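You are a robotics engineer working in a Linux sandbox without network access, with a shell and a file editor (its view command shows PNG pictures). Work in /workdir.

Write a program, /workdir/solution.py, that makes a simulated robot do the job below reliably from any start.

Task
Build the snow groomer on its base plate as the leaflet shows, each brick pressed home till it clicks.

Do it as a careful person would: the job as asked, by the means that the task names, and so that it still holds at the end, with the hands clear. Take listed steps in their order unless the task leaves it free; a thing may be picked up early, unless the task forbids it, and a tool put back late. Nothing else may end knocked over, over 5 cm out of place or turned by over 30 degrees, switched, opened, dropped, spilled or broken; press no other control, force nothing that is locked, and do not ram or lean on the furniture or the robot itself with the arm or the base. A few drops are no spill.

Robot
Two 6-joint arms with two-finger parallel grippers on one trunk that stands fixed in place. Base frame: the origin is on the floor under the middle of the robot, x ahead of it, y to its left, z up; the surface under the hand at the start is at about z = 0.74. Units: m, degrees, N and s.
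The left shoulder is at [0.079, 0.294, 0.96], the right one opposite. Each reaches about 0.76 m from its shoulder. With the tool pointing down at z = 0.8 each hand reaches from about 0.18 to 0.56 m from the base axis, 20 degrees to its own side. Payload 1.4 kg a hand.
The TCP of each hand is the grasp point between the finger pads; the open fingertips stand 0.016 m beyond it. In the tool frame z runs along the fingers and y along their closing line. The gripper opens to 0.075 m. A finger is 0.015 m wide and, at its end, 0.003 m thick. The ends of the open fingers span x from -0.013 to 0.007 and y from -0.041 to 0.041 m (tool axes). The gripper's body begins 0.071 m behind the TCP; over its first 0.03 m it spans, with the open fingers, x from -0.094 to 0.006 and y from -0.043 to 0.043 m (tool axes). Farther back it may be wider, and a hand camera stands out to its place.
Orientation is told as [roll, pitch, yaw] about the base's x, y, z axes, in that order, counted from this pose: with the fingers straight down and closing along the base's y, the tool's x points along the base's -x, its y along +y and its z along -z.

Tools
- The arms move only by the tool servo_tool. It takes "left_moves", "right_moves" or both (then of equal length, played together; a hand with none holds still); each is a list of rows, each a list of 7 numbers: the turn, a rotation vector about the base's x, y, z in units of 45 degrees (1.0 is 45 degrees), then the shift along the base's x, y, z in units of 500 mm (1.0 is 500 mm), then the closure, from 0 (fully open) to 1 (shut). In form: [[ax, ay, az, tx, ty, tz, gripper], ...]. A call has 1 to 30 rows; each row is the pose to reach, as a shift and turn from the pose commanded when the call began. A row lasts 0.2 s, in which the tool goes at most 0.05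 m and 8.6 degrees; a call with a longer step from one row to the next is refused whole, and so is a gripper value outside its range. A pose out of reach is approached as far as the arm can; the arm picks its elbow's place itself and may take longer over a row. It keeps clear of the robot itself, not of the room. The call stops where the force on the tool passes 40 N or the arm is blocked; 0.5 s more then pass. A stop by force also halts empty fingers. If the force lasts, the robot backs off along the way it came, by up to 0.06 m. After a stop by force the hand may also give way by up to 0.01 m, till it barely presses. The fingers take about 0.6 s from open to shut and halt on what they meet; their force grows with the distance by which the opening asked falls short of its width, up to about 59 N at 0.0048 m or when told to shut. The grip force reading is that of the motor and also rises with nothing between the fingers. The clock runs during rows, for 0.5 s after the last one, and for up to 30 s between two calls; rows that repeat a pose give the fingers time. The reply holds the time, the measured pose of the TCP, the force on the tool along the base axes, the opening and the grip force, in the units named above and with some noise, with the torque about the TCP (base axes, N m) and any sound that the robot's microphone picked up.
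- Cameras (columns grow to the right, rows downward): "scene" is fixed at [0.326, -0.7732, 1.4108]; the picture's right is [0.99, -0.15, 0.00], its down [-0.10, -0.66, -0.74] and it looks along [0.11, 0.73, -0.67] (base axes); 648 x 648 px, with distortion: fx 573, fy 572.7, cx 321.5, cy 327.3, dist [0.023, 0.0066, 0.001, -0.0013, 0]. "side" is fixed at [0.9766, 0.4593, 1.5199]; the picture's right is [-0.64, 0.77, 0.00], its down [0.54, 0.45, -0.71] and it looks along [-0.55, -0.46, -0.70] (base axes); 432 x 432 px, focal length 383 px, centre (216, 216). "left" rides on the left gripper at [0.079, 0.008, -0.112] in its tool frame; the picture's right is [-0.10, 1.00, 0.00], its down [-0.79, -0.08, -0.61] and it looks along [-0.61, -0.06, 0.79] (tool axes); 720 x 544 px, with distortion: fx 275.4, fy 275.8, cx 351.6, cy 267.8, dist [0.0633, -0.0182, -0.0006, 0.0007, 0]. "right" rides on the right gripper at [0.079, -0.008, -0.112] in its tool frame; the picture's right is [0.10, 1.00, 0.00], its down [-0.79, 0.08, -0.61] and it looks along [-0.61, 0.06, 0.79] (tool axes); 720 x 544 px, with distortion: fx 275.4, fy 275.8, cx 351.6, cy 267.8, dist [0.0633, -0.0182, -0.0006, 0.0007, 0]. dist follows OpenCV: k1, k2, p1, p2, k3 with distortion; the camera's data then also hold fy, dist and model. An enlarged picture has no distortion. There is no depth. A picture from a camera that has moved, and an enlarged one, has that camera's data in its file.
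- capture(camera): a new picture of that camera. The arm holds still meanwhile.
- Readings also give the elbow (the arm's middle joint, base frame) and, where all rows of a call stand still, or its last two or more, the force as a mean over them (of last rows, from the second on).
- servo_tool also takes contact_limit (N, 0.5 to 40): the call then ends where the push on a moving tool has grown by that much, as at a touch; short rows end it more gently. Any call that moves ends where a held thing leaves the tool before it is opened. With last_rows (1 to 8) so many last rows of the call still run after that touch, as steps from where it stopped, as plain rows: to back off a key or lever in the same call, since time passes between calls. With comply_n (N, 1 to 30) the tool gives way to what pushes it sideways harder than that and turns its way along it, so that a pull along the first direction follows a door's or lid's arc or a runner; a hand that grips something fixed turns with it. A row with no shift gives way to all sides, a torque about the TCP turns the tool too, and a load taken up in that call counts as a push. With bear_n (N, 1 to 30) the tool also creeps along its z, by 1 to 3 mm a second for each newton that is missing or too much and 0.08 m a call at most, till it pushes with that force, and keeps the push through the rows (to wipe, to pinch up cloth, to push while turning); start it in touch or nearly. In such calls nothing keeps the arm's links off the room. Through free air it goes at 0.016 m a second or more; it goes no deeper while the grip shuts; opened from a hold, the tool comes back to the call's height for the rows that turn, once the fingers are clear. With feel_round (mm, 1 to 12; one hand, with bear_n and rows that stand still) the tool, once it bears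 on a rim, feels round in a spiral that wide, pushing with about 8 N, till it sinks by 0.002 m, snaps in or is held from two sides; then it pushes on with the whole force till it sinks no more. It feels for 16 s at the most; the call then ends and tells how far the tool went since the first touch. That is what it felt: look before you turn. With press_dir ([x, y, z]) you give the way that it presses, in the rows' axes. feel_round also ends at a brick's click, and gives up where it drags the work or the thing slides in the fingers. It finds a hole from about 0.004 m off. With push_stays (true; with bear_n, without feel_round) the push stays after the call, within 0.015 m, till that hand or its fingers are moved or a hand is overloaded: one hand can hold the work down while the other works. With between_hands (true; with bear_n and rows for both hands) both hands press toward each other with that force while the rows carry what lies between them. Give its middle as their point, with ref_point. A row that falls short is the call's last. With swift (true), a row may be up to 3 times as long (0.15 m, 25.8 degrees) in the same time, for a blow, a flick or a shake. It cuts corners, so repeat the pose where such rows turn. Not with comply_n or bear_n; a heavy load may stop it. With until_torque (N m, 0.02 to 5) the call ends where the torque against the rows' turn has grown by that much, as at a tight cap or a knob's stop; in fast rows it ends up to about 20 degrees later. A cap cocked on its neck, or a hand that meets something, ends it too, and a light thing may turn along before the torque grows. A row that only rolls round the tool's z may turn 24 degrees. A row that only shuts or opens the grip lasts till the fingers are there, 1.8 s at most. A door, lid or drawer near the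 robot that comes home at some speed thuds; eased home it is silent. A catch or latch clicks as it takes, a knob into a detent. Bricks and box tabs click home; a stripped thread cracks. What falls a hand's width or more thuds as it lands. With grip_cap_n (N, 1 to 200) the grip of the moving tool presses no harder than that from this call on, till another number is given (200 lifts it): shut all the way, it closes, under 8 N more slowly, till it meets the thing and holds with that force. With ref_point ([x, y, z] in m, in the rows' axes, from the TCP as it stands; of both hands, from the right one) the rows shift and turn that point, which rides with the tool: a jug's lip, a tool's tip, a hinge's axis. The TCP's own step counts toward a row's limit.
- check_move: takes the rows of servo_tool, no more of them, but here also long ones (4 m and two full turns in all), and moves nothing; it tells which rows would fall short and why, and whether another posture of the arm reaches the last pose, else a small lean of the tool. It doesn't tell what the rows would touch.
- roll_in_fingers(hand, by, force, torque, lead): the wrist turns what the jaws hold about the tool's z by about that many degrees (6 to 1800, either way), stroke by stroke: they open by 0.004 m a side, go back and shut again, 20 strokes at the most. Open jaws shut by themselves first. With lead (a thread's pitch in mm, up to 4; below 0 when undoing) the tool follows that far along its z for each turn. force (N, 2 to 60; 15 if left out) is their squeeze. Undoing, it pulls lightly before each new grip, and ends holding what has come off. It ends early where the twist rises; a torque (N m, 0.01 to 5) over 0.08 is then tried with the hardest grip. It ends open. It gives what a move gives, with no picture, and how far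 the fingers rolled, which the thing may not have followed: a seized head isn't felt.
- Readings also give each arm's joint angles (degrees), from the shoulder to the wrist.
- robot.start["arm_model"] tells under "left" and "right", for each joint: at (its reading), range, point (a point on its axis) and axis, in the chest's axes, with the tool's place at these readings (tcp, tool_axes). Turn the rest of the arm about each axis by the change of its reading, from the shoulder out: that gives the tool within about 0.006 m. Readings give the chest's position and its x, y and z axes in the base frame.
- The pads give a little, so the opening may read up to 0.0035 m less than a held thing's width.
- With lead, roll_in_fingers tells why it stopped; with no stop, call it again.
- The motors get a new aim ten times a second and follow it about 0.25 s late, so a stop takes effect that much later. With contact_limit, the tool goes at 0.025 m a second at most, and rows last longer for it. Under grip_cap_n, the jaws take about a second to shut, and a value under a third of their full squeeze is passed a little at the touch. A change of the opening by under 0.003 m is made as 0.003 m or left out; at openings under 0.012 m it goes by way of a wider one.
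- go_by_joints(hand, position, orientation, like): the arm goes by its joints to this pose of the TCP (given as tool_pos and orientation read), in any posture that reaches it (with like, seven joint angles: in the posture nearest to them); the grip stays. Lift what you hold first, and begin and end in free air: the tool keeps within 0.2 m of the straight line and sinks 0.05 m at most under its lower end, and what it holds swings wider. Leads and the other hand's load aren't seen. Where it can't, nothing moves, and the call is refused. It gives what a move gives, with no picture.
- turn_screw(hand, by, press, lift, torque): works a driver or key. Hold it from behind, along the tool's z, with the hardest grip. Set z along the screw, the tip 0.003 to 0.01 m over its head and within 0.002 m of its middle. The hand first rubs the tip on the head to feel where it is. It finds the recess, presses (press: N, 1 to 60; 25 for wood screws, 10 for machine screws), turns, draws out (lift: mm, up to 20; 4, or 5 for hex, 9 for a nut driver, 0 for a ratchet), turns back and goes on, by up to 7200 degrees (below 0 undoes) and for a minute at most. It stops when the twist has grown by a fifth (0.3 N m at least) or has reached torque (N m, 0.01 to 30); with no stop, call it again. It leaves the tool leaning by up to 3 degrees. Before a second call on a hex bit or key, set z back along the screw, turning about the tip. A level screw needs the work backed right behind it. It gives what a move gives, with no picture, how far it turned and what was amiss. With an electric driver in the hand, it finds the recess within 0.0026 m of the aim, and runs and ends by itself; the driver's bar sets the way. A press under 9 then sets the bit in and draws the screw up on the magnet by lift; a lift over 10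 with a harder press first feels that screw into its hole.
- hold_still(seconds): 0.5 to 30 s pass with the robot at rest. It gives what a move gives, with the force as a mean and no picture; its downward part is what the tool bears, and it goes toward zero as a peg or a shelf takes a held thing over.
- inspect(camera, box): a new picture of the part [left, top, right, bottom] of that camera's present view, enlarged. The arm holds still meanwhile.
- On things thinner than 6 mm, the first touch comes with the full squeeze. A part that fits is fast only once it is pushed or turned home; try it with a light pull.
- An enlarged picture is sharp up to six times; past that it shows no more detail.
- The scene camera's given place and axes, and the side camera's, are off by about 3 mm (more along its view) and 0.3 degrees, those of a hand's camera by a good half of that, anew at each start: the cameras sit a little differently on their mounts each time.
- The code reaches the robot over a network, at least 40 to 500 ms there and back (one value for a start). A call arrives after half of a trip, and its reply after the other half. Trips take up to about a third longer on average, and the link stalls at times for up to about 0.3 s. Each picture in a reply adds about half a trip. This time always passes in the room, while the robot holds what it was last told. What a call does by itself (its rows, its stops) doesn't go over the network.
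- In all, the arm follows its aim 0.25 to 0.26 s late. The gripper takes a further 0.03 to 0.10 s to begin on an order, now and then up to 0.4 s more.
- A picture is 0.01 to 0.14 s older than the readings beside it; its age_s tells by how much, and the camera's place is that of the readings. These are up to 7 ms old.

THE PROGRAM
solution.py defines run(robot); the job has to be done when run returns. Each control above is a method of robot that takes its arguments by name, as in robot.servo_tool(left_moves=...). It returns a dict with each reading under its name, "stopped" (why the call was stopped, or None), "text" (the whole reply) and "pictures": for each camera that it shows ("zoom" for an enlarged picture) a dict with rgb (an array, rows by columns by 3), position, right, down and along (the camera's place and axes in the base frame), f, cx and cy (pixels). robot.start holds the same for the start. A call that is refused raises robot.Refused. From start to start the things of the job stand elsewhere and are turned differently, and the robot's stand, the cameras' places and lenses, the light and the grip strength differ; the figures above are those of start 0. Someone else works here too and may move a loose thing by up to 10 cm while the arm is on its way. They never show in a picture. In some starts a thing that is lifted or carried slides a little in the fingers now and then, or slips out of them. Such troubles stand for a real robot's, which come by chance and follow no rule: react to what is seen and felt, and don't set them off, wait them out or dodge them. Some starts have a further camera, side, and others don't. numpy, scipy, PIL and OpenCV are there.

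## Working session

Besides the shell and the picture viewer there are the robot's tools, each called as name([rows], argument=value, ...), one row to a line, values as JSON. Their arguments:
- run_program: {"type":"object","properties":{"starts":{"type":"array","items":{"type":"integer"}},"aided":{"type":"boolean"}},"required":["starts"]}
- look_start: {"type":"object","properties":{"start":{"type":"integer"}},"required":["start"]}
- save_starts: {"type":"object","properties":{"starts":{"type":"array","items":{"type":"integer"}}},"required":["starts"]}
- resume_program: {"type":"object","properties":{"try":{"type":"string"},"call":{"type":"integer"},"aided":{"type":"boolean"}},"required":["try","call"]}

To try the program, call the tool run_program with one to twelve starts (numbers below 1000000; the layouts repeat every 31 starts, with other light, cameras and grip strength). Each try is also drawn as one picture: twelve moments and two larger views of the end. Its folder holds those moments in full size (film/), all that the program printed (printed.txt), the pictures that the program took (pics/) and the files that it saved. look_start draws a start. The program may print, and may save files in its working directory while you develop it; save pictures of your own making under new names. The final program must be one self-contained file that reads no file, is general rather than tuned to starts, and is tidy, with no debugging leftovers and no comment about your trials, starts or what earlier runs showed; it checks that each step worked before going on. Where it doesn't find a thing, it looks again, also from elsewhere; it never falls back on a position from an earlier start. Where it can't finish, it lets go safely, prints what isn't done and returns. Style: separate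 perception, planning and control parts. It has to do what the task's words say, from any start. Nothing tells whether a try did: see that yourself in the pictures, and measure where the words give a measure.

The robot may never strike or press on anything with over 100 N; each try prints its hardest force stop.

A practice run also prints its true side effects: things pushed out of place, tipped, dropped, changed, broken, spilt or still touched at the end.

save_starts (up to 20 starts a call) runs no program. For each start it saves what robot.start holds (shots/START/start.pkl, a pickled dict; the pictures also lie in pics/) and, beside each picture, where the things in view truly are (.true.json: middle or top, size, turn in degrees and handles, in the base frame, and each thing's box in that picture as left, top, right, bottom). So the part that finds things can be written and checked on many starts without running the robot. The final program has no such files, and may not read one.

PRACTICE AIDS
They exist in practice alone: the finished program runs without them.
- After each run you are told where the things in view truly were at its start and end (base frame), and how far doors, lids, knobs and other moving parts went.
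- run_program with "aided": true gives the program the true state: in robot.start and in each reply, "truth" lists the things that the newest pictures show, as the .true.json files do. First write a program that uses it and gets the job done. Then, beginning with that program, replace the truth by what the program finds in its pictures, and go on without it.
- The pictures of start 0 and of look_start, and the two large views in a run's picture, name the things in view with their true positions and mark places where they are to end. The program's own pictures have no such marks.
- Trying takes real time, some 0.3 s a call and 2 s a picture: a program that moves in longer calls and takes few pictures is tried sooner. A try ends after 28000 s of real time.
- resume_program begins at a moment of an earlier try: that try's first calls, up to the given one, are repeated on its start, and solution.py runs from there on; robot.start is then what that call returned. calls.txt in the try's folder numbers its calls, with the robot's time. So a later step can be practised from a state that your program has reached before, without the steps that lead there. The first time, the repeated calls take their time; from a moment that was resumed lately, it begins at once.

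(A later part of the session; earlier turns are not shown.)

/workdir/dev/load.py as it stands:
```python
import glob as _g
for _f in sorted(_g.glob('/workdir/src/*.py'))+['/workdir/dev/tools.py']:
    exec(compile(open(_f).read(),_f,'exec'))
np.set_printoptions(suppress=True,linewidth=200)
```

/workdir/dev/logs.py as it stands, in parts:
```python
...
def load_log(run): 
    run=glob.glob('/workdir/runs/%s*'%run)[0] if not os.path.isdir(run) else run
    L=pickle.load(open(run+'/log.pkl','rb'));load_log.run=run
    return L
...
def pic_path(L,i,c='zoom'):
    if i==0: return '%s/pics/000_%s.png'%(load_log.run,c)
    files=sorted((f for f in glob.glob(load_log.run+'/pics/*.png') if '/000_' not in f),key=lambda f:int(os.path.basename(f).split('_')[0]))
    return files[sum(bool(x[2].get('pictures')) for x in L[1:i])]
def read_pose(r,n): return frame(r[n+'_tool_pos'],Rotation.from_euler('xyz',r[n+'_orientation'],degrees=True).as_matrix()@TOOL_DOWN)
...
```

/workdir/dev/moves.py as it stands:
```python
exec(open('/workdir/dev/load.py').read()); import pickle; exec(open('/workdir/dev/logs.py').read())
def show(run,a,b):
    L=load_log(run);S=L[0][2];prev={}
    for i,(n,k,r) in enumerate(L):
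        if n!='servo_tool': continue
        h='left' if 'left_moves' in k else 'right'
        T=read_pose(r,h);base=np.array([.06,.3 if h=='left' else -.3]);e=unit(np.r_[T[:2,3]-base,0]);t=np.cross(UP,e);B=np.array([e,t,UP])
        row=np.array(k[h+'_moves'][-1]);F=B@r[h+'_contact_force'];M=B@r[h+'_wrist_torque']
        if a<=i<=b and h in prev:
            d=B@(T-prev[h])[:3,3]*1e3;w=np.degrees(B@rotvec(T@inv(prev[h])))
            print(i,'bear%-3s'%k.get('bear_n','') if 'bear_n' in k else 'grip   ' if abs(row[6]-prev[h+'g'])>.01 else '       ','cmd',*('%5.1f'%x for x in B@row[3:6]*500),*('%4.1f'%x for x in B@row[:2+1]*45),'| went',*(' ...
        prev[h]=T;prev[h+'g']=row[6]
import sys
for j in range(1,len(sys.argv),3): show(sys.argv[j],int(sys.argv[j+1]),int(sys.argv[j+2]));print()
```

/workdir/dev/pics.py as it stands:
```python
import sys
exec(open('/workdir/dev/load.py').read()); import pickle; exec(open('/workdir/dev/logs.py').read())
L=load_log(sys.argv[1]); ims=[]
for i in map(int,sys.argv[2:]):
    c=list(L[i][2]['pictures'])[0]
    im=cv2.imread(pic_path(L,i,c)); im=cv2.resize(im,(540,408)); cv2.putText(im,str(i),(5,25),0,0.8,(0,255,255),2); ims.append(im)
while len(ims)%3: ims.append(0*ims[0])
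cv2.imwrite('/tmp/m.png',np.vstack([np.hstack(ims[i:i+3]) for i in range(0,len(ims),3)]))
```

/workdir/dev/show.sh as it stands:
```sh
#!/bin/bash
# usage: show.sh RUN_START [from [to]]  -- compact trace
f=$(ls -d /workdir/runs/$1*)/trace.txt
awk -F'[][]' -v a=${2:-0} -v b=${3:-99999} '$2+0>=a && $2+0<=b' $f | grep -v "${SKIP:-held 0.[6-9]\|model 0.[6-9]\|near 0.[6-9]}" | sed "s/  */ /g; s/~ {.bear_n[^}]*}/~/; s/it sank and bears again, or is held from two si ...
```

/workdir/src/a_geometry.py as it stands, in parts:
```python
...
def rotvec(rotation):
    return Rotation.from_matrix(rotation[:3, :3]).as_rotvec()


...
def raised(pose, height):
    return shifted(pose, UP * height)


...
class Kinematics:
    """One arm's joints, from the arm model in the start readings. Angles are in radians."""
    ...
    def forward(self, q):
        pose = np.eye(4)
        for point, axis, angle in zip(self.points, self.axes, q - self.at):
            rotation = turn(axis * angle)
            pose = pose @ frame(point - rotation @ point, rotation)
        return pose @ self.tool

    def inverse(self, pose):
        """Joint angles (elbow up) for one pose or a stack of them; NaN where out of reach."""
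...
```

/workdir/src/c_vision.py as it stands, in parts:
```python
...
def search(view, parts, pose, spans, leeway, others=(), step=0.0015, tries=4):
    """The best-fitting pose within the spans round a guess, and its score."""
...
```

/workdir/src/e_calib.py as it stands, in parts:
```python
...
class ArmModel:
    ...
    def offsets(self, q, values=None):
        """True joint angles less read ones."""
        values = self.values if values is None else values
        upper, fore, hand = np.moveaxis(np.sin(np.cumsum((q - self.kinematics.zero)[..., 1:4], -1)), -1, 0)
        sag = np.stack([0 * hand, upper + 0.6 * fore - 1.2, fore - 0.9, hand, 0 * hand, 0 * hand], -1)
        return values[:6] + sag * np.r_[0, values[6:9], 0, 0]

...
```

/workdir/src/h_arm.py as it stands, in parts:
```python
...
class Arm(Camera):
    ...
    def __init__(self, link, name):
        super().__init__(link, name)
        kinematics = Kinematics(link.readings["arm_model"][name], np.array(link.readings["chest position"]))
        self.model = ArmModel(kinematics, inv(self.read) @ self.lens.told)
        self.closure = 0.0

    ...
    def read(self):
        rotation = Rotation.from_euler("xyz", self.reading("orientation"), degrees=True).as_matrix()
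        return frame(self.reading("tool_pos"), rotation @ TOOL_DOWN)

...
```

View /tmp/m.png

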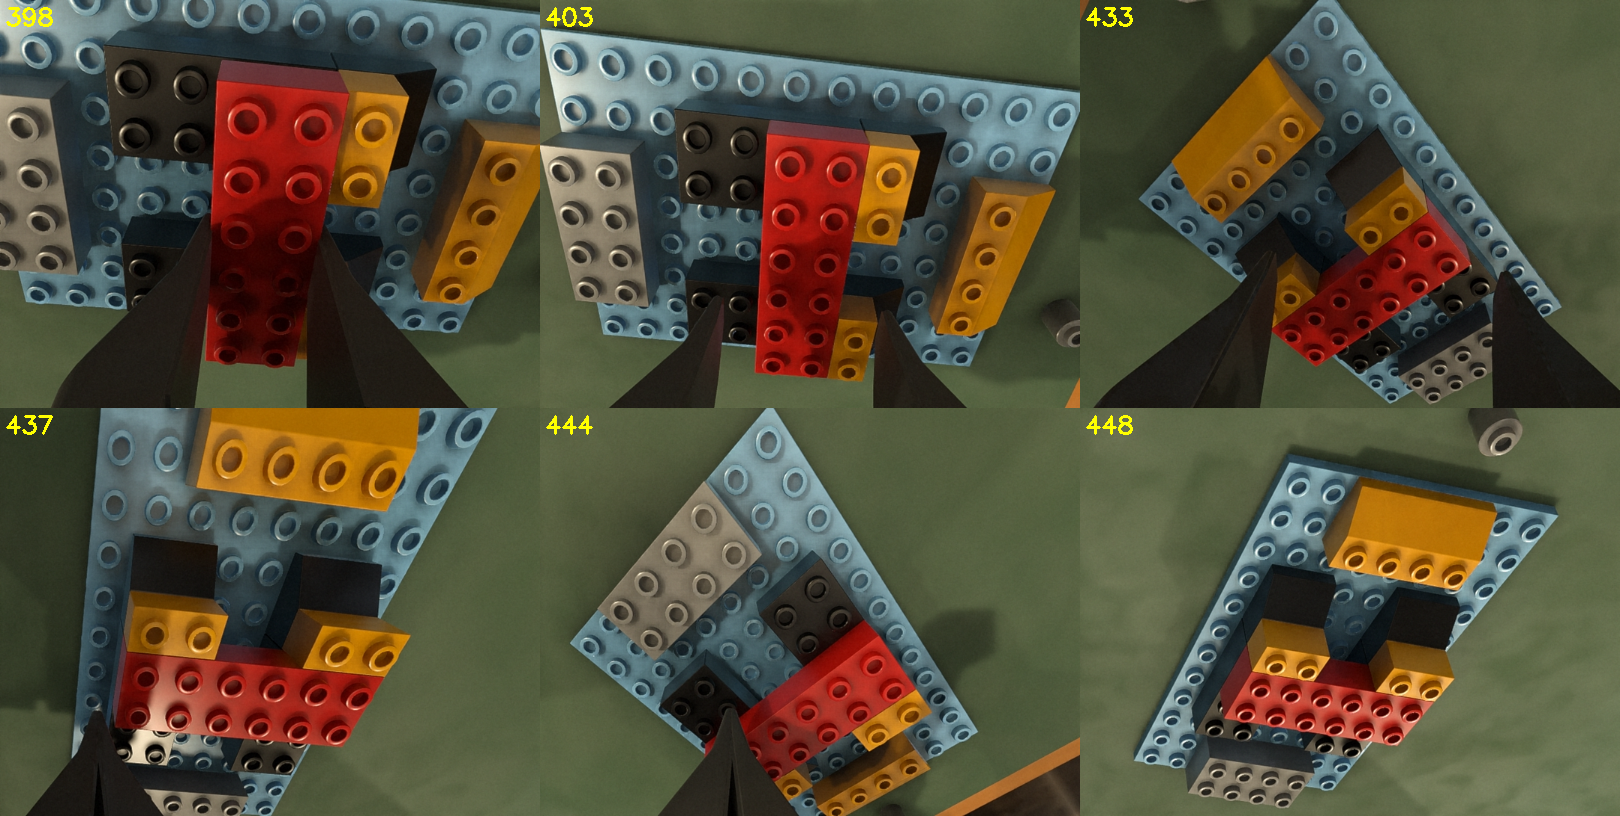

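```bash
cd /workdir && python3 dev/moves.py 019_start68 510 521; python3 - <<'E'
import pickle
L=pickle.load(open('runs/019_start68/log.pkl','rb'))
for i in range(508,530):
    n,k,r=L[i]
    if r.get('pictures') and n!='servo_tool': print(i,n,list(r['pictures']),end='; ')
for i in range(515,520): print(i, L[i][2].get('right_opening'), L[i][2].get('right_grasp_force'),L[i][2].get('right_tool_pos'),L[i][2].get('heard'))
E
python3 dev/pics.py 019_start68 514 520 523
```

```text
511 grip    cmd 145.3 -77.8  -5.6 -24.6 -21.4 42.8 | went 143.6 -76.9  -4.7 -24.0 -21.6 42.7 | F   4.7   0.5   0.0  0.05  0.04 -0.01 
513         cmd   0.9  -5.4 -10.7 -0.6  0.2 -0.5 | went   2.4  -5.2  -9.4 -0.6 -0.1 -0.3 | F  -6.6  -0.5   0.7 -0.01 -0.04  0.03 
515         cmd  -1.7   0.4 -18.6  0.1  0.4 -0.2 | went  -0.3  -0.1 -19.0  0.0  0.4 -0.0 | F  -5.5   0.3   0.8  0.04 -0.02 -0.04 
516 bear30  cmd   0.0   0.0   0.0  0.0  0.0  0.0 | went  36.5  -5.2 -14.8 -1.7 -9.1 -1.1 | F  -8.3   0.5  26.8 -0.04 -0.05 -0.05 
517         cmd   0.0   0.0  17.9  0.0  0.0  0.0 | went   0.4   0.7   7.3  0.4 -0.2  0.1 | F   0.7   0.3   9.6 -0.07 -0.11  0.00 
518         cmd  -0.1  -0.0  20.1 -0.0 -0.0 -0.0 | went -18.4   1.1   4.3  0.3  4.8  0.3 | F   5.3  -0.4   4.1 -0.00 -0.05  0.01 
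519 grip    cmd  -0.2  -0.0  25.1 -0.0 -0.0 -0.0 | went -19.8   0.6  12.0  0.5  4.8  0.3 | F   4.1  -0.2  -2.2 -0.04 -0.11 -0.01 
521         cmd -292.9 -230.3 264.4  0.1  8.0  1.5 | went -292.5 -227.7 264.9  0.4  7.6  1.6 | F   1.3  -0.5  -1.2 -0.03 -0.11 -0.03 

510 inspect ['zoom']; 512 inspect ['zoom']; 514 inspect ['zoom']; 520 inspect ['zoom']; 522 capture ['right']; 525 capture ['left']; 526 inspect ['zoom']; 528 capture ['scene']; 529 inspect ['zoom']; 515 0.0 41.0 [0.5689, -0.0454, 0.7894] None
516 0.0 41.6 [0.604, -0.034, 0.7746] None
517 0.0 40.6 [0.6041, -0.0332, 0.7819] None
518 0.0 40.9 [0.5871, -0.0404, 0.7862] None
519 0.0328 0.1 [0.5691, -0.0486, 0.7982] NoneTraceback (most recent call last):
  File "/workdir/dev/pics.py", line 5, in <module>
    c=list(L[i][2]['pictures'])[0]
      ~~~~~~~~~~~~~~~~~~~~~~~~~^^^
IndexError: list index out of range
```

View /tmp/m.png

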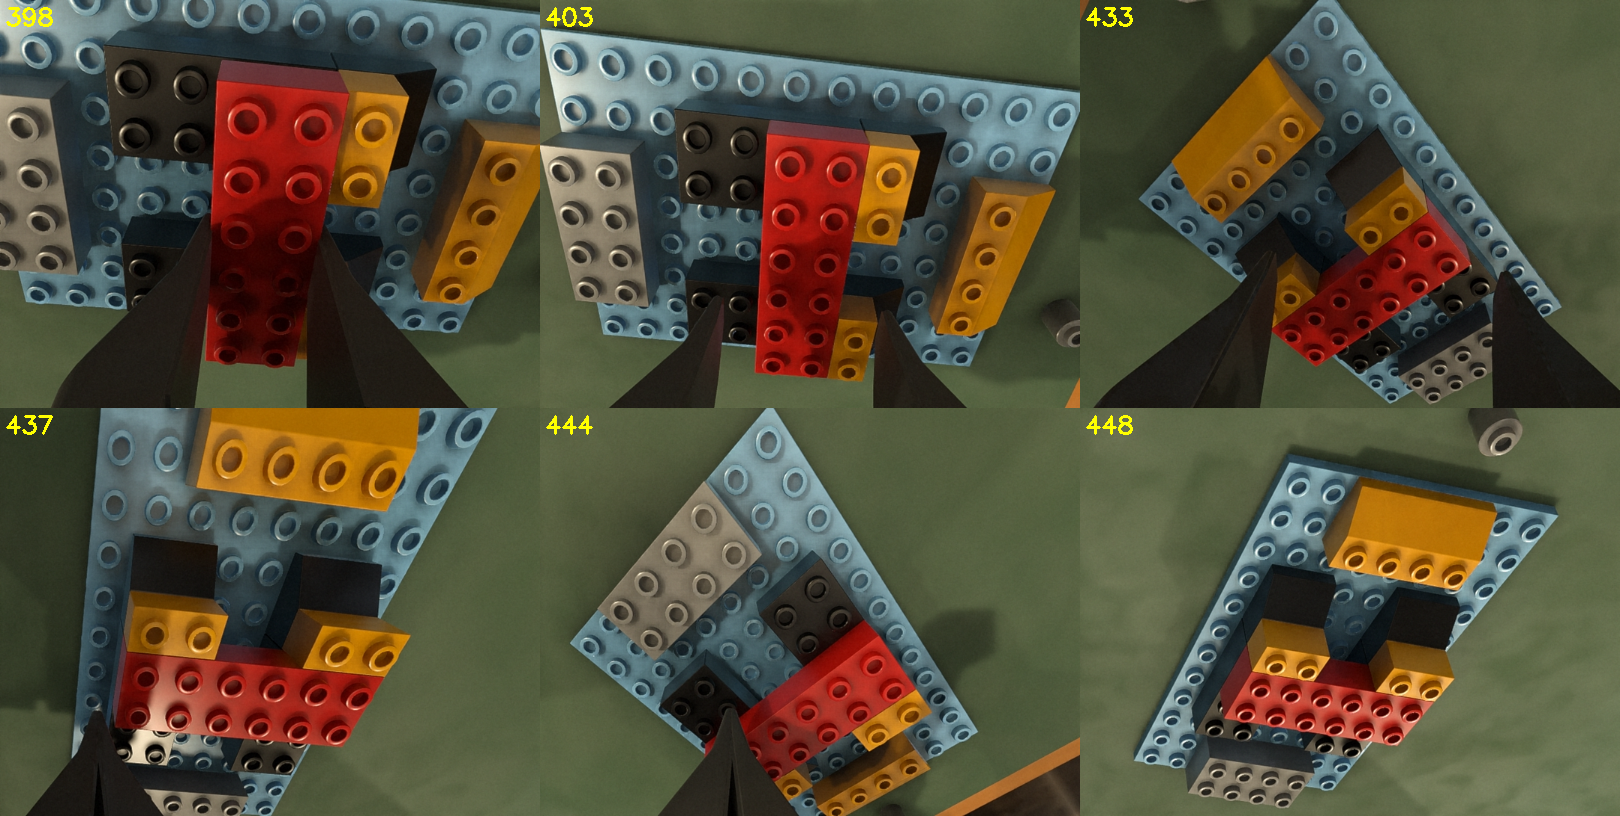

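```bash
cd /workdir && cat > dev/pics.py <<'E'
import sys
exec(open('/workdir/dev/load.py').read()); import pickle; exec(open('/workdir/dev/logs.py').read())
L=load_log(sys.argv[1]); ims=[]
for i in map(int,sys.argv[2:]):
    while not (L[i][0] in('capture','inspect') and L[i][2].get('pictures')): i+=1
    c=list(L[i][2]['pictures'])[0]
    im=cv2.imread(pic_path(L,i,c)); im=cv2.resize(im,(440,332)); cv2.putText(im,str(i),(5,25),0,0.8,(0,255,255),2); ims.append(im)
while len(ims)%3: ims.append(0*ims[0])
cv2.imwrite('/tmp/m.png',np.vstack([np.hstack(ims[i:i+3]) for i in range(0,len(ims),3)]))
E
python3 dev/pics.py 019_start68 514 520 522
```

```text
(no output)
```

View /tmp/m.png

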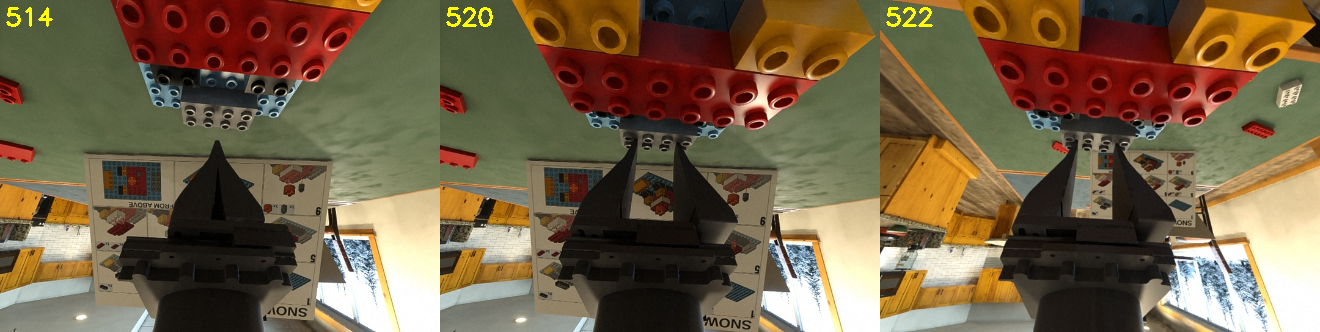

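```bash
cd /workdir && cat > dev/stats.py <<'E'
import sys,re,glob,collections
for d in sorted(glob.glob('/workdir/runs/%s*'%sys.argv[1])):
    out=[];cur=None
    for l in open(d+'/trace.txt'):
        m=re.search(r'STEP BUILD (\w+) (\S+) (\S+).* (left|right) (\S+) cost',l)
        if 'STEP' in l or 'FINISH' in l:
            if cur: out.append(cur)
            cur=None
        if m: cur='%s%s/%s%s:'%(m[1][:2],m[2][:3],m[4][0],m[5]);pend=''
        if not cur: continue
        if '~' in l:
            s='!'*l.count('click')+'^'*l.count('pop')
            if "'bear_n'" in l: pend=s
            else: cur+=('(%s)'%s if s else '')
        m=re.search(r'bear (\d+)( comp=\d)?( feel=(\d))?',l)
        if m and '~' not in l:
            cur+={('30',True):'C',('30',False):'P',('4',True):'c',('6',False):'r'}.get((m[1],bool(m[2])),'') if not m[3] else 'F'+m[4]
            cur+=pend;pend=''
        if 'TAMP' in l: cur+=' T'
        if 'MISHAP' in l: cur+=' M'
    print(d[-2:],'  '.join(re.sub(r'( TP| M){4,}',' ...',x.replace(' TP',' T').replace(' T T T T',' T4'))[:70] for x in out))
E
python3 dev/stats.py 019
```

```text
62 gr2x4/l0/32:CcF6!r  ye2x4/l0/64: M  ye2x4/l0/64:PcF8Pr T T T!  bl2x2/l0/32:PrF8cC!c^ T!  bl2x2/r10/32:PcF8!c  bl2x4/l0/32:CrF8Pc T!  bl2x4/l0/32:C!c  ye1x2/l0/32:C!!^r  ye1x2/l0/32:C!!!^^c^ T!  re2x6/r0/32:CrF6Pc T!  re2x6/l0/25t:C!r  wh2x4/l0/32:CcF4!!^c  re2x4/r0/32:CcF6Cc T!  re2x4/r20/64:C!c  grrou/l0/16:C!c  orrou/l0/32:Pc T!
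63 gr2x4/l10/32:PcF6cCcF4rC!c  ye2x4/r0/64:C MCc T T T M  ye2x4/r0/64:P MPc T4 T4  bl2x2/r10/32:PrF6!Cc^ T! T4(!)  bl2x2/r10/32:PrF6!c  bl2x4/l-10/32:C!r  bl2x4/r20/32: M  bl2x4/l0/32:C!c  ye1x2/r10/32:CcF4rCcF4cP!r  ye1x2/l0/32:CcF4!c  re2x6/l0/32:P!c  re2x6/l0/25t:PcF8Cr T!  wh2x4/l0/32:CcF8rPrF4Cr T!  re2x4/r20/64:PrF6rP!r  re2x4/l20/64:C!c  grrou/l-10/16:P!c  orrou/l0/32:C!c
64 gr2x4/l-10/64:PcF4cP!^cF4rC!^rF4c(!^)(!)P!^^cF6cPrF6cPrF4c M(!)  gr2x4/l20/32: ...
65 gr2x4/l0/32: M  gr2x4/l0/32:P!c  ye2x4/r0/64:PcF4rC!r  bl2x2/r0/32:Pr T!  bl2x2/r0/32:CcF8!r  bl2x4/l20/32:CrF8Pr T!  bl2x4/r0/32:PrF4cCcF6cPcF8rC!c  ye1x2/r10/32:C!c  ye1x2/r0/16:CcF8!c  re2x6/r0/32:C!r  re2x6/l0/25t:PrF6Cr T!  wh2x4/l-10/32:C!c  re2x4/r20/32:P!r  re2x4/r20/64:CrF6Pr T!  grrou/r0/16:CcF4Cr T!  orrou/r0/32:C!c
66 gr2x4/r0/32:PcF8!c  ye2x4/r0/64:CrF8cPcF8cPcF6rCcF4C!c  bl2x2/r0/32:CcF4cP!r  bl2x2/r0/32:CcF8Cc T!  bl2x4/r0/32:Pc T!  bl2x4/r0/32:C!c  ye1x2/r20/32:CrF4rP!r
67 gr2x4/r0/32:CcF8!r  ye2x4/r10/64:CcF8!c  bl2x2/r10/32:CcF4Pc T!  bl2x2/r0/32:CcF4cPcF8Pr T!  bl2x4/r10/32:CrF6Cc T4 T T!  bl2x4/r0/32:CrF8cPcF4cC!c^ T!  ye1x2/r0/32:CcF6cCcF4rC!!^c^ T!  ye1x2/r0/32:C!c^ T!  re2x6/r0/32:CcF4^C!!^c T T T!  re2x6/r0/25t:P!c  wh2x4/r0/64:Pc(^) T! T4 T T M T4 T M T4 T M T4 T M T4 M T4 T M T M T4 
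68 gr2x4/r-10/32:PrF4Pc T!  ye2x4/r0/64:P!r  bl2x2/r0/32:Pr T!  bl2x2/r0/32:Pr T!  bl2x4/r10/32:C!r  bl2x4/r0/32:PrF6!c  ye1x2/r0/32:CcF6!c  ye1x2/r0/32:PrF8!c  re2x6/r0/32:C!c^(^) T(!) T4 M T4 T T T M(^^) T M T M T M T M T M T M T
69 gr2x4/r30/32:CcF8C!r  ye2x4/r0/64:Pc T!  bl2x2/r0/32:PrF4cPcF8Cc T!  bl2x2/r0/32:CcF6!c  bl2x4/r0/32:C!r  bl2x4/l30/32:PcF4cP MPr T4 T M  ye2x4/r10/64:(^^) M T M T M T M T M T M T M T M T M
```

```bash
cd /workdir && W=120 dev/show.sh 019_start69 360 395 | tail -32; python3 dev/moves.py 019_start69 374 392; python3 dev/pics.py 019_start69 373 376 381 384 386 391 442 445 464
```

```text
[361] E 1.1 2.9 6.5 0.1 -0.1 -0.3 off 3.16 s 0.63 0.70 F -0.7 1.6 -0.1
[363] E 1.6 2.5 6.5 0.1 -0.2 -0.2 off 3.08 s 0.64 0.69 F 3.5 -3.6 -0.6
[365] E 4.2 0.3 4.9 -0.2 -0.6 -0.1 off 4.30 s 0.71 0.70 F 3.0 -3.8 -1.2
[366] bear 30 F -5.9 7.4 28.8 dt 3.9
[367] held 0.47 0.2 0.7 -0.5 -1.6 -0.1 0.1
[367] model 0.59 -1.5 2.9 -9.3 0.5 -0.8 -0.4
[367] E 2.3 3.1 3.6 0.2 -1.0 1.1 off 4.31 s 0.47 0.59 F -5.9 7.4 28.8
[368] E 2.3 1.8 4.1 0.1 -0.9 0.9 off 3.32 s 0.60 0.67 F -5.9 7.4 28.8
[369] bear 4 comp=1 F 1.1 -0.8 7.9 dt 5.4
[370] ~ went: [0.0002, 0.0015, 0.0006]
[370] bear 25 feel=4 F -3.7 3.0 10.3 dt 16.8
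[371] held 0.45 0.2 0.6 -0.5 -0.6 -0.2 0.0
[371] model 0.59 2.2 -3.6 5.2 -0.3 0.2 0.3
[371] E 3.4 2.0 4.7 2.4 -0.6 -1.8 off 4.73 s 0.45 0.59 F -3.7 3.0 10.3
[372] E 3.2 1.1 5.2 2.4 -0.4 -1.9 off 4.20 s 0.62 0.69 F -3.7 3.0 10.3
[373] bear 4 comp=1 F 3.1 -2.6 7.0 dt 5.5
[375] held 0.45 0.2 0.9 -0.6 -0.2 0.0 -0.0
[375] E 2.9 1.5 4.0 1.1 -0.2 -0.8 off 3.62 s 0.45 0.60 F 0.3 -1.8 0.3
[376] E 2.7 0.5 4.4 0.9 -0.3 -0.6 off 3.05 s 0.61 0.68 F 0.3 -1.8 0.3
[378] E 1.5 0.5 6.9 -1.1 -0.8 1.3 off 2.15 s 0.64 0.68 F -4.3 3.5 0.2
[380] E 2.4 0.3 4.6 -0.9 -0.7 0.8 off 2.78 s 0.62 0.69 F 3.7 -4.7 1.7
[382] E 2.7 0.2 4.4 -0.4 -0.1 0.3 off 2.78 s 0.61 0.68 F 3.2 -3.2 -0.6
[384] E -0.3 0.5 8.0 -0.2 0.3 0.1 off 0.62 s 0.63 0.69 F -3.2 2.8 -0.2
[385] bear 30 F -4.0 8.4 29.6 dt 3.8
[386] held 0.33 0.3 3.1 -5.1 -21.1 1.7 -1.5
[386] MISHAP the black 2x4 brick doesn't show in the left hand as it should
[387] bear 30 F -3.7 7.4 29.9 dt 3.8
[388] bear 6 F 2.3 0.8 9.7 dt 2.2
[391] seat 1.5
[391] DONE short 1 q [ 44. 58. 60. 38. 62. -46.]
[392] TAMP right [-16. 32. 46.] 0/0t 
374         cmd  -0.1   0.0   8.0  0.0 -0.0  0.0 | went  -2.5   1.7   1.1  0.5  0.7  0.3 | F   1.6  -0.9   0.3  0.00 -0.03 -0.01 
377         cmd   0.6   1.1   1.4  0.8  0.6  0.6 | went  -4.1   2.3   1.4  1.2  2.0  0.9 | F  -5.5  -1.0   0.2 -0.05 -0.06 -0.01 
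379         cmd   0.2   0.5   0.2 -0.1 -0.9 -0.9 | went  -0.8   1.7  -1.3 -0.0 -0.3 -0.5 | F   6.0  -0.3   1.7  0.00 -0.04  0.03 
381         cmd   0.7   0.7   1.3 -0.2 -0.8 -0.6 | went  -0.6   0.1   0.1 -0.1 -0.8 -0.6 | F   4.5   0.3  -0.6  0.01  0.03  0.03 
383         cmd   1.3   0.9   1.4 -0.1 -0.2 -0.2 | went   2.1   1.6   3.2  0.2 -0.3 -0.1 | F  -4.2  -0.6  -0.2  0.04 -0.03  0.05 
385 bear30  cmd   0.0   0.0   0.0  0.0  0.0  0.0 | went   2.7  -3.9 -16.6 -1.9 -0.6 -0.3 | F  -9.0   2.5  29.6  0.57  0.37  0.09 
387 bear30  cmd   0.0   0.0   0.0  0.0  0.0  0.0 | went   0.6  -0.2  -2.5 -0.3 -0.2  0.0 | F  -8.0   2.0  29.9  0.55  0.39  0.06 
388 bear6   cmd   0.0   0.0   0.0  0.0  0.0  0.0 | went   3.2   0.4   9.5  0.3 -0.8  0.0 | F   0.9   2.3   9.7 -0.10  0.01  0.09 
389 grip    cmd   0.0   0.0   0.0  0.0  0.0  0.0 | went   0.9  -0.2   2.0 -0.4 -0.3  0.1 | F  -0.4   0.7   0.5 -0.01 -0.00  0.01 
390         cmd  -0.4  -0.0  42.1  0.0 -0.0 -0.0 | went  -9.1   3.6  27.0  1.6  1.9 -0.0 | F  -1.3  -0.4  -1.4  0.04 -0.03 -0.01 
392         cmd  71.0 530.0 194.9 20.0 14.0 119.0 | went  73.5 528.7 197.6 20.2 13.7 118.8 | F   1.2   0.1   2.1 -0.03 -0.01 -0.03 
```

View /tmp/m.png

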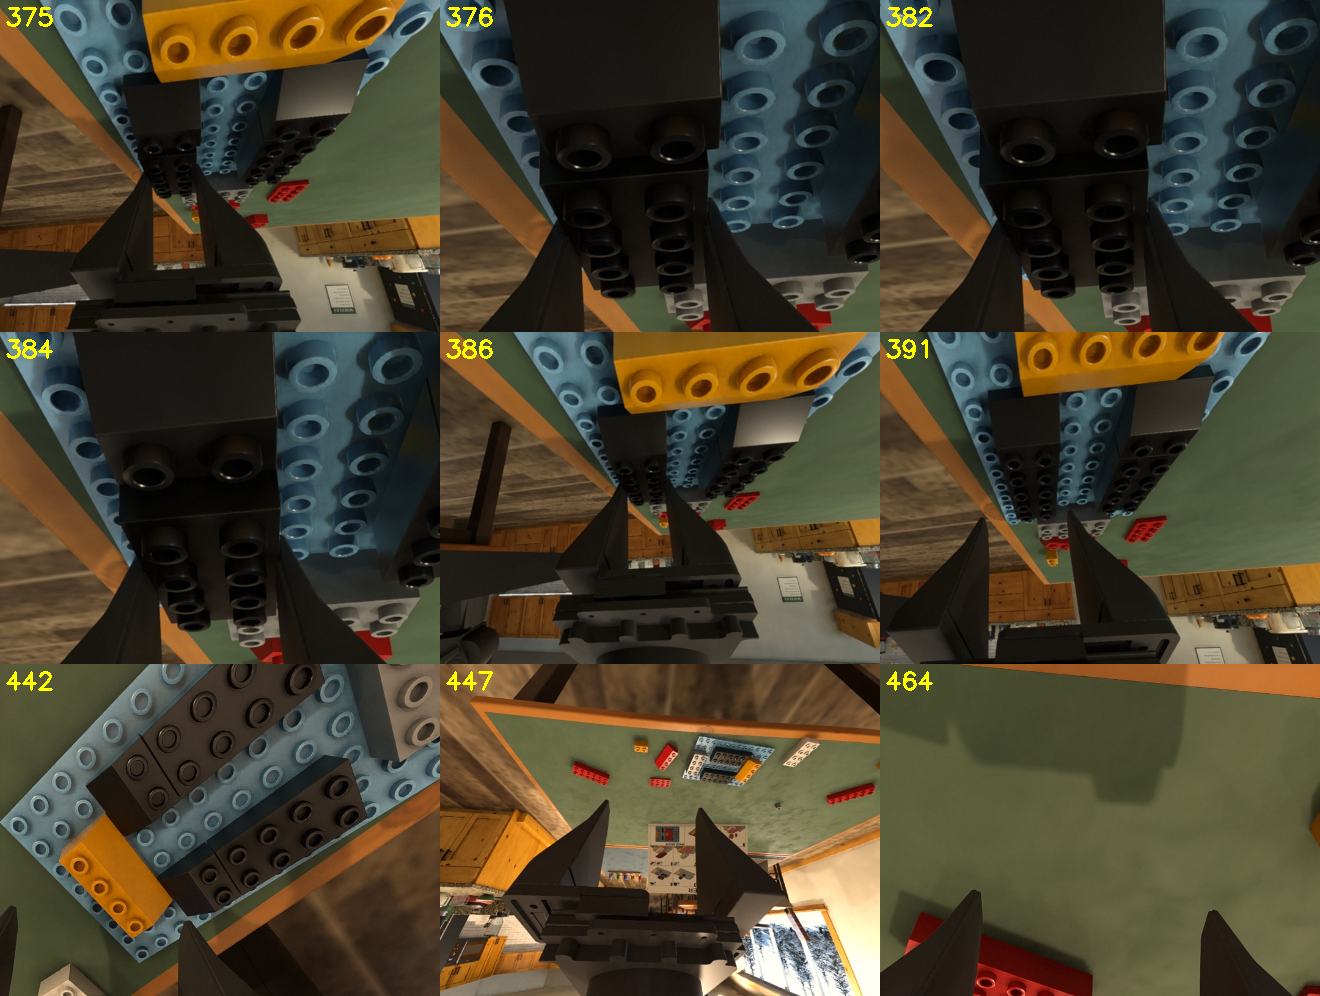

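```bash
cd /workdir && W=110 dev/show.sh 019_start69 440 466 | tail -18; echo; W=110 SKIP=zzz dev/show.sh 019_start67 632 668 | grep -v "held 0.[6-9]" | tail -30; W=110 dev/show.sh 019_start67 715 740 | tail -12;  python3 dev/pics.py 019_start67 645 648 653 721 728 731 792 913 1179
```

```text
[441] short 1
[442] near 0.58 0.8 1.2 -2.0 1.0 0.1 0.2
[442] seat 2.8
[442] MISHAP the yellow 2x4 slope isn't in its seat
[444] STRAY yellow 2x4 slope ('0.70', '-1.9 0.1 -0.2 0.0 5.1 0.2')
[447] found | missing 0
[447] STEP relay yellow 2x4 slope right 10/64 cost 6.7 from [ 0.474 -0.029] to [ 0.45 -0.43] t=809
[451] near 0.57 0.9 -0.2 1.3 -0.4 -1.1 -0.2
[453] shut 62.3 -1.7 0.1 -2.8 0.1 -0.1 -0.4
[455] held 0.55 1.1 0.4 -0.6 -0.1 -1.0 -0.1
[458] ~ {'contact_limit': 10} contact
[462] STEP BUILD yellow 2x4 slope right 10/64 cost 1.3 from [ 0.45 -0.431] to [0.08 0. ] t=834
[463] ~ {} heard: pop, pop, thud, thud
[464] near 0.06 -10.3 -13.4 0.8 -0.1 -0.0 1.4
[464] MISHAP the yellow 2x4 slope isn't where it was
[466] found | missing 1

[633] shut 30.8 -0.5 -0.1 -0.3 -0.2 -0.4 0.1
[641] STEP BUILD white 2x4 brick right 0/64 cost 0.7 from [0.389 0.11 ] to [0. 0.] t=1203
[644] near 0.82 -1.7 -3.7 -0.0 0.1 -0.2 0.0
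[646] near 0.84 -0.5 -0.1 -0.0 0.1 -0.0 0.0
[648] shut 62.7 0.0 -0.1 -0.9 -0.2 0.0 0.1
[652] model 0.79 -0.6 -1.6 -0.5 -0.1 -0.2 0.0
[652] E -1.0 -1.0 21.7 -0.0 0.1 -0.1 off 1.45 s 0.75 0.79 F 3.5 0.9 -0.2
[654] E -0.5 -2.9 11.0 -0.4 0.1 -0.0 off 2.91 s 0.77 0.79 F -0.6 0.1 1.2
[656] E -0.1 -2.9 8.5 -0.2 0.1 0.4 off 2.92 s 0.78 0.79 F -4.4 -0.7 -0.1
[658] E -1.0 0.4 5.4 0.3 0.2 0.3 off 1.18 s 0.78 0.80 F 2.8 1.6 -1.0
[659] bear 30 F 1.0 -3.9 27.2 dt 3.9
[660] model 0.79 0.2 2.5 -5.4 0.6 0.3 0.2
[660] E 0.2 -0.0 0.4 0.1 -0.7 0.0 off 0.24 s 0.77 0.79 F 1.0 -3.9 27.2
[661] E 0.1 -0.0 0.2 0.0 -0.6 0.1 off 0.13 s 0.77 0.79 F 1.0 -3.9 27.2
[662] bear 4 comp=1 F 0.2 1.7 9.5 dt 5.4
[663] ~ {} heard: pop
[665] model 0.78 -0.2 -2.9 -0.6 0.1 -0.3 -0.0
[665] near 0.81 0.2 0.0 0.5 0.2 -0.1 0.1
[665] seat 0.7
[665] DONE short 2 q [17. 46. 72. 66. 86. 99.]
[665] TAMP right [ 0. -0. 84.] 0/0t 
[667] model 0.78 1.9 0.0 0.1 -0.1 -0.2 0.3
[723] short 1
[723] TAMP right [-16. -56. 47.] 10/0t 
[727] ~ {} right hand out of reach, approached as far as the arm can: row 1 (row 1: joint 4 at its end (1 is a
[728] model 0.15 -4.3 -0.2 -0.0 1.5 3.5 -1.0
[728] MISHAP the base plate isn't where it was
[734] model 0.20 8.9 26.4 0.9 1.5 -0.7 3.0
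[734] model 0.22 -4.0 -10.0 -5.6 -2.4 1.0 0.7
[735] model 0.09 0.5 13.9 -3.2 3.5 4.7 -0.5
[735] model 0.09 0.7 12.2 -7.1 0.7 0.9 -3.8
[738] model 0.56 -1.6 0.9 3.0 -0.8 -0.9 0.2
[738] found | missing 0
[740] found | missing 0
```

View /tmp/m.png

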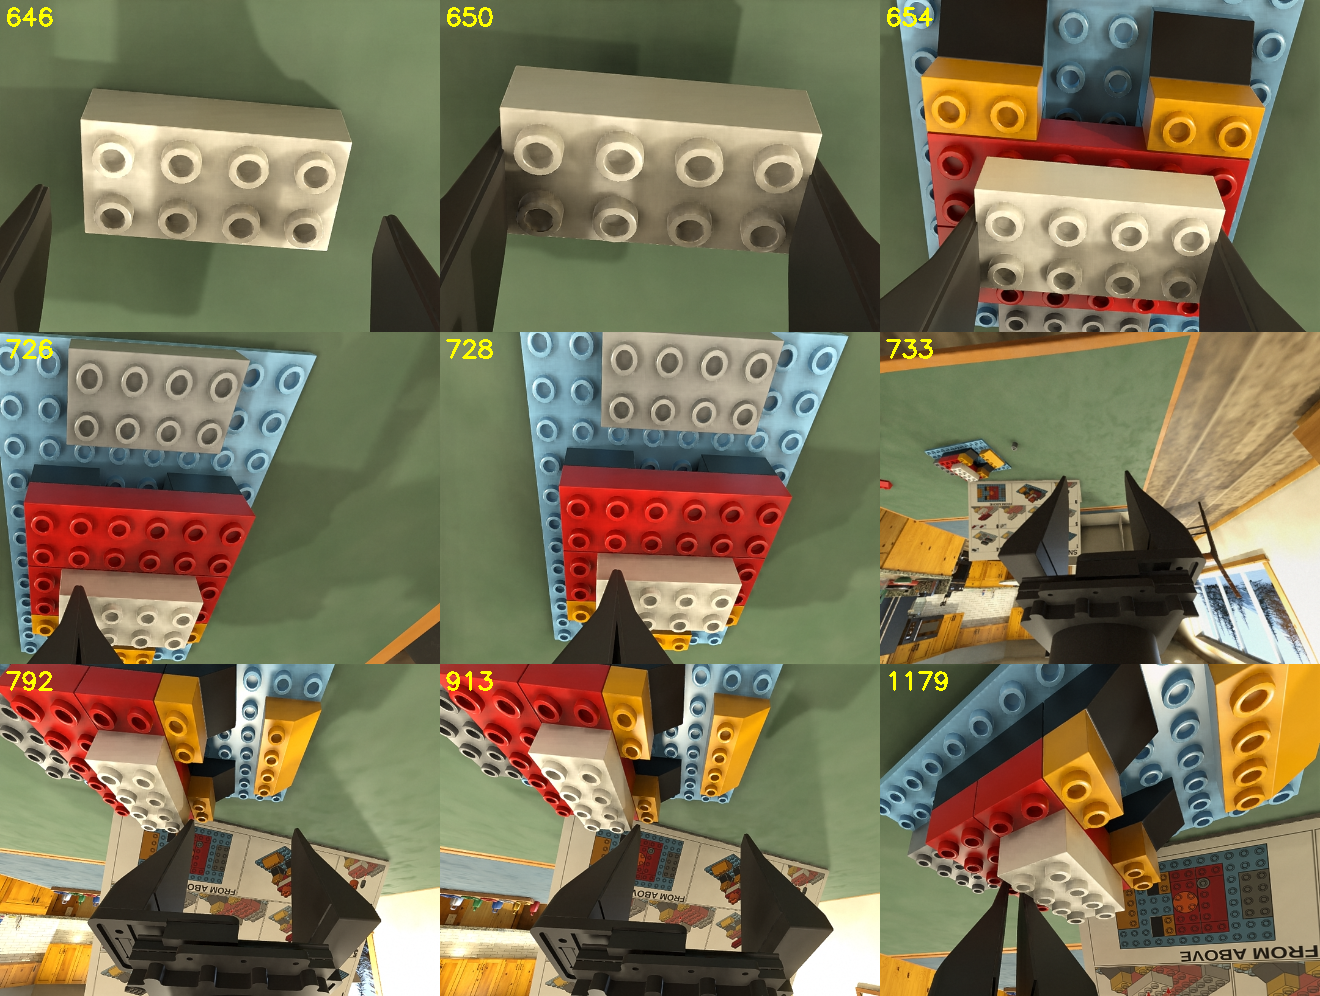

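```bash
cd /workdir && ls runs/019_start67 | head -20; ls runs/019_start67/film; tail -c 1500 runs/019_start67/printed.txt; grep -n -E "click|pop" runs/019_start67/trace.txt | cut -c1-150 | tail -12; grep -E "TAMP" runs/019_start67/trace.txt | awk '{print $2,$3,$4,$5,$6,$7,$8,$9}' | tail -52 | sort | uniq -c
```

```text
calls.txt
film
film.png
log.pkl
pics
printed.txt
solution.py
trace.txt
00_0s.png
01_64s.png
02_129s.png
03_229s.png
04_387s.png
05_639s.png
06_1045s.png
07_1289s.png
08_1483s.png
09_1834s.png
10_2152s.png
11_2491s.png
the base plate isn't where it was
the base plate isn't where it was
the base plate isn't where it was
the base plate isn't where it was
the base plate isn't where it was
the base plate isn't where it was
the base plate isn't where it was
the base plate isn't where it was
the base plate isn't where it was
the base plate isn't where it was
the base plate isn't where it was
not done: the red 2x4 plate of step 8
not done: the red 2x4 slope of step 8
not done: the grey round brick of step 9
not done: the orange round brick of step 9
not done: 1 of the bricks on the plate didn't click
335:[462]       ~ {'bear_n': 30, 'comply_n': 2}  heard: click, pop, click
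337:[463]       ~ {'bear_n': 4, 'comply_n': 1}  heard: pop
345:[472]       ~ {'bear_n': 30}  heard: click
366:[513]       ~ {'bear_n': 30, 'comply_n': 2}  heard: click
368:[514]       ~ {'bear_n': 4, 'comply_n': 1}  heard: pop
376:[523]       ~ {'bear_n': 30}  heard: click
396:[549]       ~ {'bear_n': 25, 'feel_round': 4}  the right tool went since the first touch: [0.0019, 0.0047, -0.0047] heard: pop
401:[552]       ~ {'bear_n': 30, 'comply_n': 2}  heard: click, pop, click
424:[583]       ~ {'bear_n': 30}  heard: click
443:[622]       ~ {'bear_n': 30}  heard: click
468:[663]       ~ {}  heard: pop
475:[671]       ~ {'bear_n': 30}  heard: click
      2 TAMP right [ 0. -0. 84.] 0/0t 
      5 TAMP right [ 0. 1. 86.] 20/0t 
      2 TAMP right [ 1. 1. 86.] 20/0t 
      2 TAMP right [ 2. 2. 86.] 30/0t 
      6 TAMP right [ 24. -29. 66.] 30/0t 
      2 TAMP right [ 24. -32. 65.] 0/0t 
      1 TAMP right [ 24. -32. 66.] 10/0t 
      1 TAMP right [-16. -56. 46.] 0/0t  
      1 TAMP right [-16. -56. 47.] 10/0t  
      2 TAMP right [-16. 56. 46.] 0/0t  
      1 TAMP right [-24. -0. 66.] 10/0t  
      1 TAMP right [-24. 0. 65.] 0/0t  
      7 TAMP right [-24. 1. 66.] 20/0t  
      1 TAMP right [-30. 2. 66.] 30/0t  
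      3 TAMP right [-31. 1. 66.] 20/0t  
      2 TAMP right [-32. -0. 65.] 0/0t  
      4 TAMP right [-32. 1. 66.] 20/0t  
      2 TAMP right [24. 32. 65.] 0/0t  
      3 TAMP right [24. 32. 66.] 10/0t  
      4 TAMP right [24. 33. 66.] 20/0t  
```

```bash
cd /workdir && cat dev/logs.py dev/load.py | head -70; cat > /tmp/k.py <<'E'
exec(open('/workdir/dev/load.py').read()); import pickle,glob; exec(open('/workdir/dev/logs.py').read())
def jac(K,q):
    T=K.forward(q);J=np.zeros((6,6))
    for i in range(6):
        d=np.zeros(6);d[i]=1e-5;U=K.forward(q+d);J[:,i]=np.r_[(U-T)[:3,3],rotvec(U[:3,:3]@T[:3,:3].T)]/1e-5
    return J
D=[]
for s in range(62,70):
    L=load_log('019_start%d'%s);S=L[0][2];prev={}
    Ks={h:Kinematics(S['arm_model'][h],np.array(S['chest position'])) for h in('left','right')}
    for i,(n,k,r) in enumerate(L):
        if n!='servo_tool': continue
        h='left' if 'left_moves' in k else 'right'
        T=read_pose(r,h);W=np.r_[r[h+'_contact_force'],r[h+'_wrist_torque']];q=np.radians(r[h+' joint angles'.replace(' j','_j')])[Ks[h].used]
        if k.get('bear_n')==30 and 'comply_n' not in k and h in prev and abs(prev[h][1][2])<2.5 and not prev[h][3] and not r['stopped']:
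            T0,W0,q0,_=prev[h]
            D.append(dict(s=s,i=i,h=h,K=Ks[h],T0=T0,T=T,W=W,W0=W0,q0=q0,q=q,J=jac(Ks[h],q),open=r[h+'_opening']))
        prev[h]=(T,W,q,'bear_n' in k)
pickle.dump([{k:v for k,v in d.items() if k!='K'}|{'dq':d['K'].inverse(d['T'])-d['K'].inverse(d['T0']),'dz':(d['K'].inverse(raised(d['T0'],-.02))-d['K'].inverse(d['T0']))/.02} for d in D],open('/tmp/k.pkl','wb'))
print(len(D)); K=Ks['right'];print(K.points.round(3),K.axes.round(2),K.tool.round(3),K.centre.round(4),K.drop,K.upper,K.fore,np.degrees([K.low,K.high,K.zero,K.at]).round(),sep='\n')
E
python3 /tmp/k.py
```

```text
# offline helpers (exec after load.py)
import os,json,glob
def load_log(run): 
    run=glob.glob('/workdir/runs/%s*'%run)[0] if not os.path.isdir(run) else run
    L=pickle.load(open(run+'/log.pkl','rb'));load_log.run=run
    return L
def with_pics(L,i):
    r=dict(L[i][2]);r['pictures']={c:dict(p,rgb=cv2.imread(pic_path(L,i,c))[:,:,::-1].copy()) for c,p in r.get('pictures',{}).items()}
    return r
def pic_path(L,i,c='zoom'):
    if i==0: return '%s/pics/000_%s.png'%(load_log.run,c)
    files=sorted((f for f in glob.glob(load_log.run+'/pics/*.png') if '/000_' not in f),key=lambda f:int(os.path.basename(f).split('_')[0]))
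    return files[sum(bool(x[2].get('pictures')) for x in L[1:i])]
def read_pose(r,n): return frame(r[n+'_tool_pos'],Rotation.from_euler('xyz',r[n+'_orientation'],degrees=True).as_matrix()@TOOL_DOWN)
class Replay:
    class Refused(Exception): pass
    class End(BaseException): pass
    def __init__(s,run,stop=None):
        s.L=load_log(run);s.i=0;s.start=with_pics(s.L,0);s.stop=stop or len(s.L)-1
    def __getattr__(s,name):
        def f(**k):
            if s.i>=s.stop: raise s.End()
            s.i+=1
            assert s.L[s.i][0]==name,(s.i,s.L[s.i][0],name)
            return with_pics(s.L,s.i)
        return f
import glob as _g
for _f in sorted(_g.glob('/workdir/src/*.py'))+['/workdir/dev/tools.py']:
    exec(compile(open(_f).read(),_f,'exec'))
np.set_printoptions(suppress=True,linewidth=200)
146
[[ 0.06  -0.3    0.919]
 [ 0.076 -0.312  0.96 ]
 [ 0.162 -0.378  1.201]
 [ 0.363 -0.531  1.197]
 [ 0.394 -0.555  1.123]
 [ 0.363 -0.531  1.087]]
[[ 0.    0.    1.  ]
 [ 0.61  0.8   0.  ]
 [ 0.61  0.8   0.  ]
 [ 0.61  0.8   0.  ]
 [-0.8   0.61 -0.01]
 [-0.   -0.01 -1.  ]]
[[-1.     0.006 -0.001  0.319]
 [ 0.006  1.    -0.011 -0.533]
 [ 0.001 -0.011 -1.     0.956]
 [ 0.     0.     0.     1.   ]]
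[-0.044  -0.     -0.1663]
0.07393007936112397
0.26397617316720084
0.2523232054330319
[[-148.  -88.    2.  -88.    2. -118.]
 [ 173.  118.  175.   88.  178.  118.]
 [   0.    0.   14.  -14.   90.    0.]
 [ -37.   24.   80.   75.   91.  -37.]]
```

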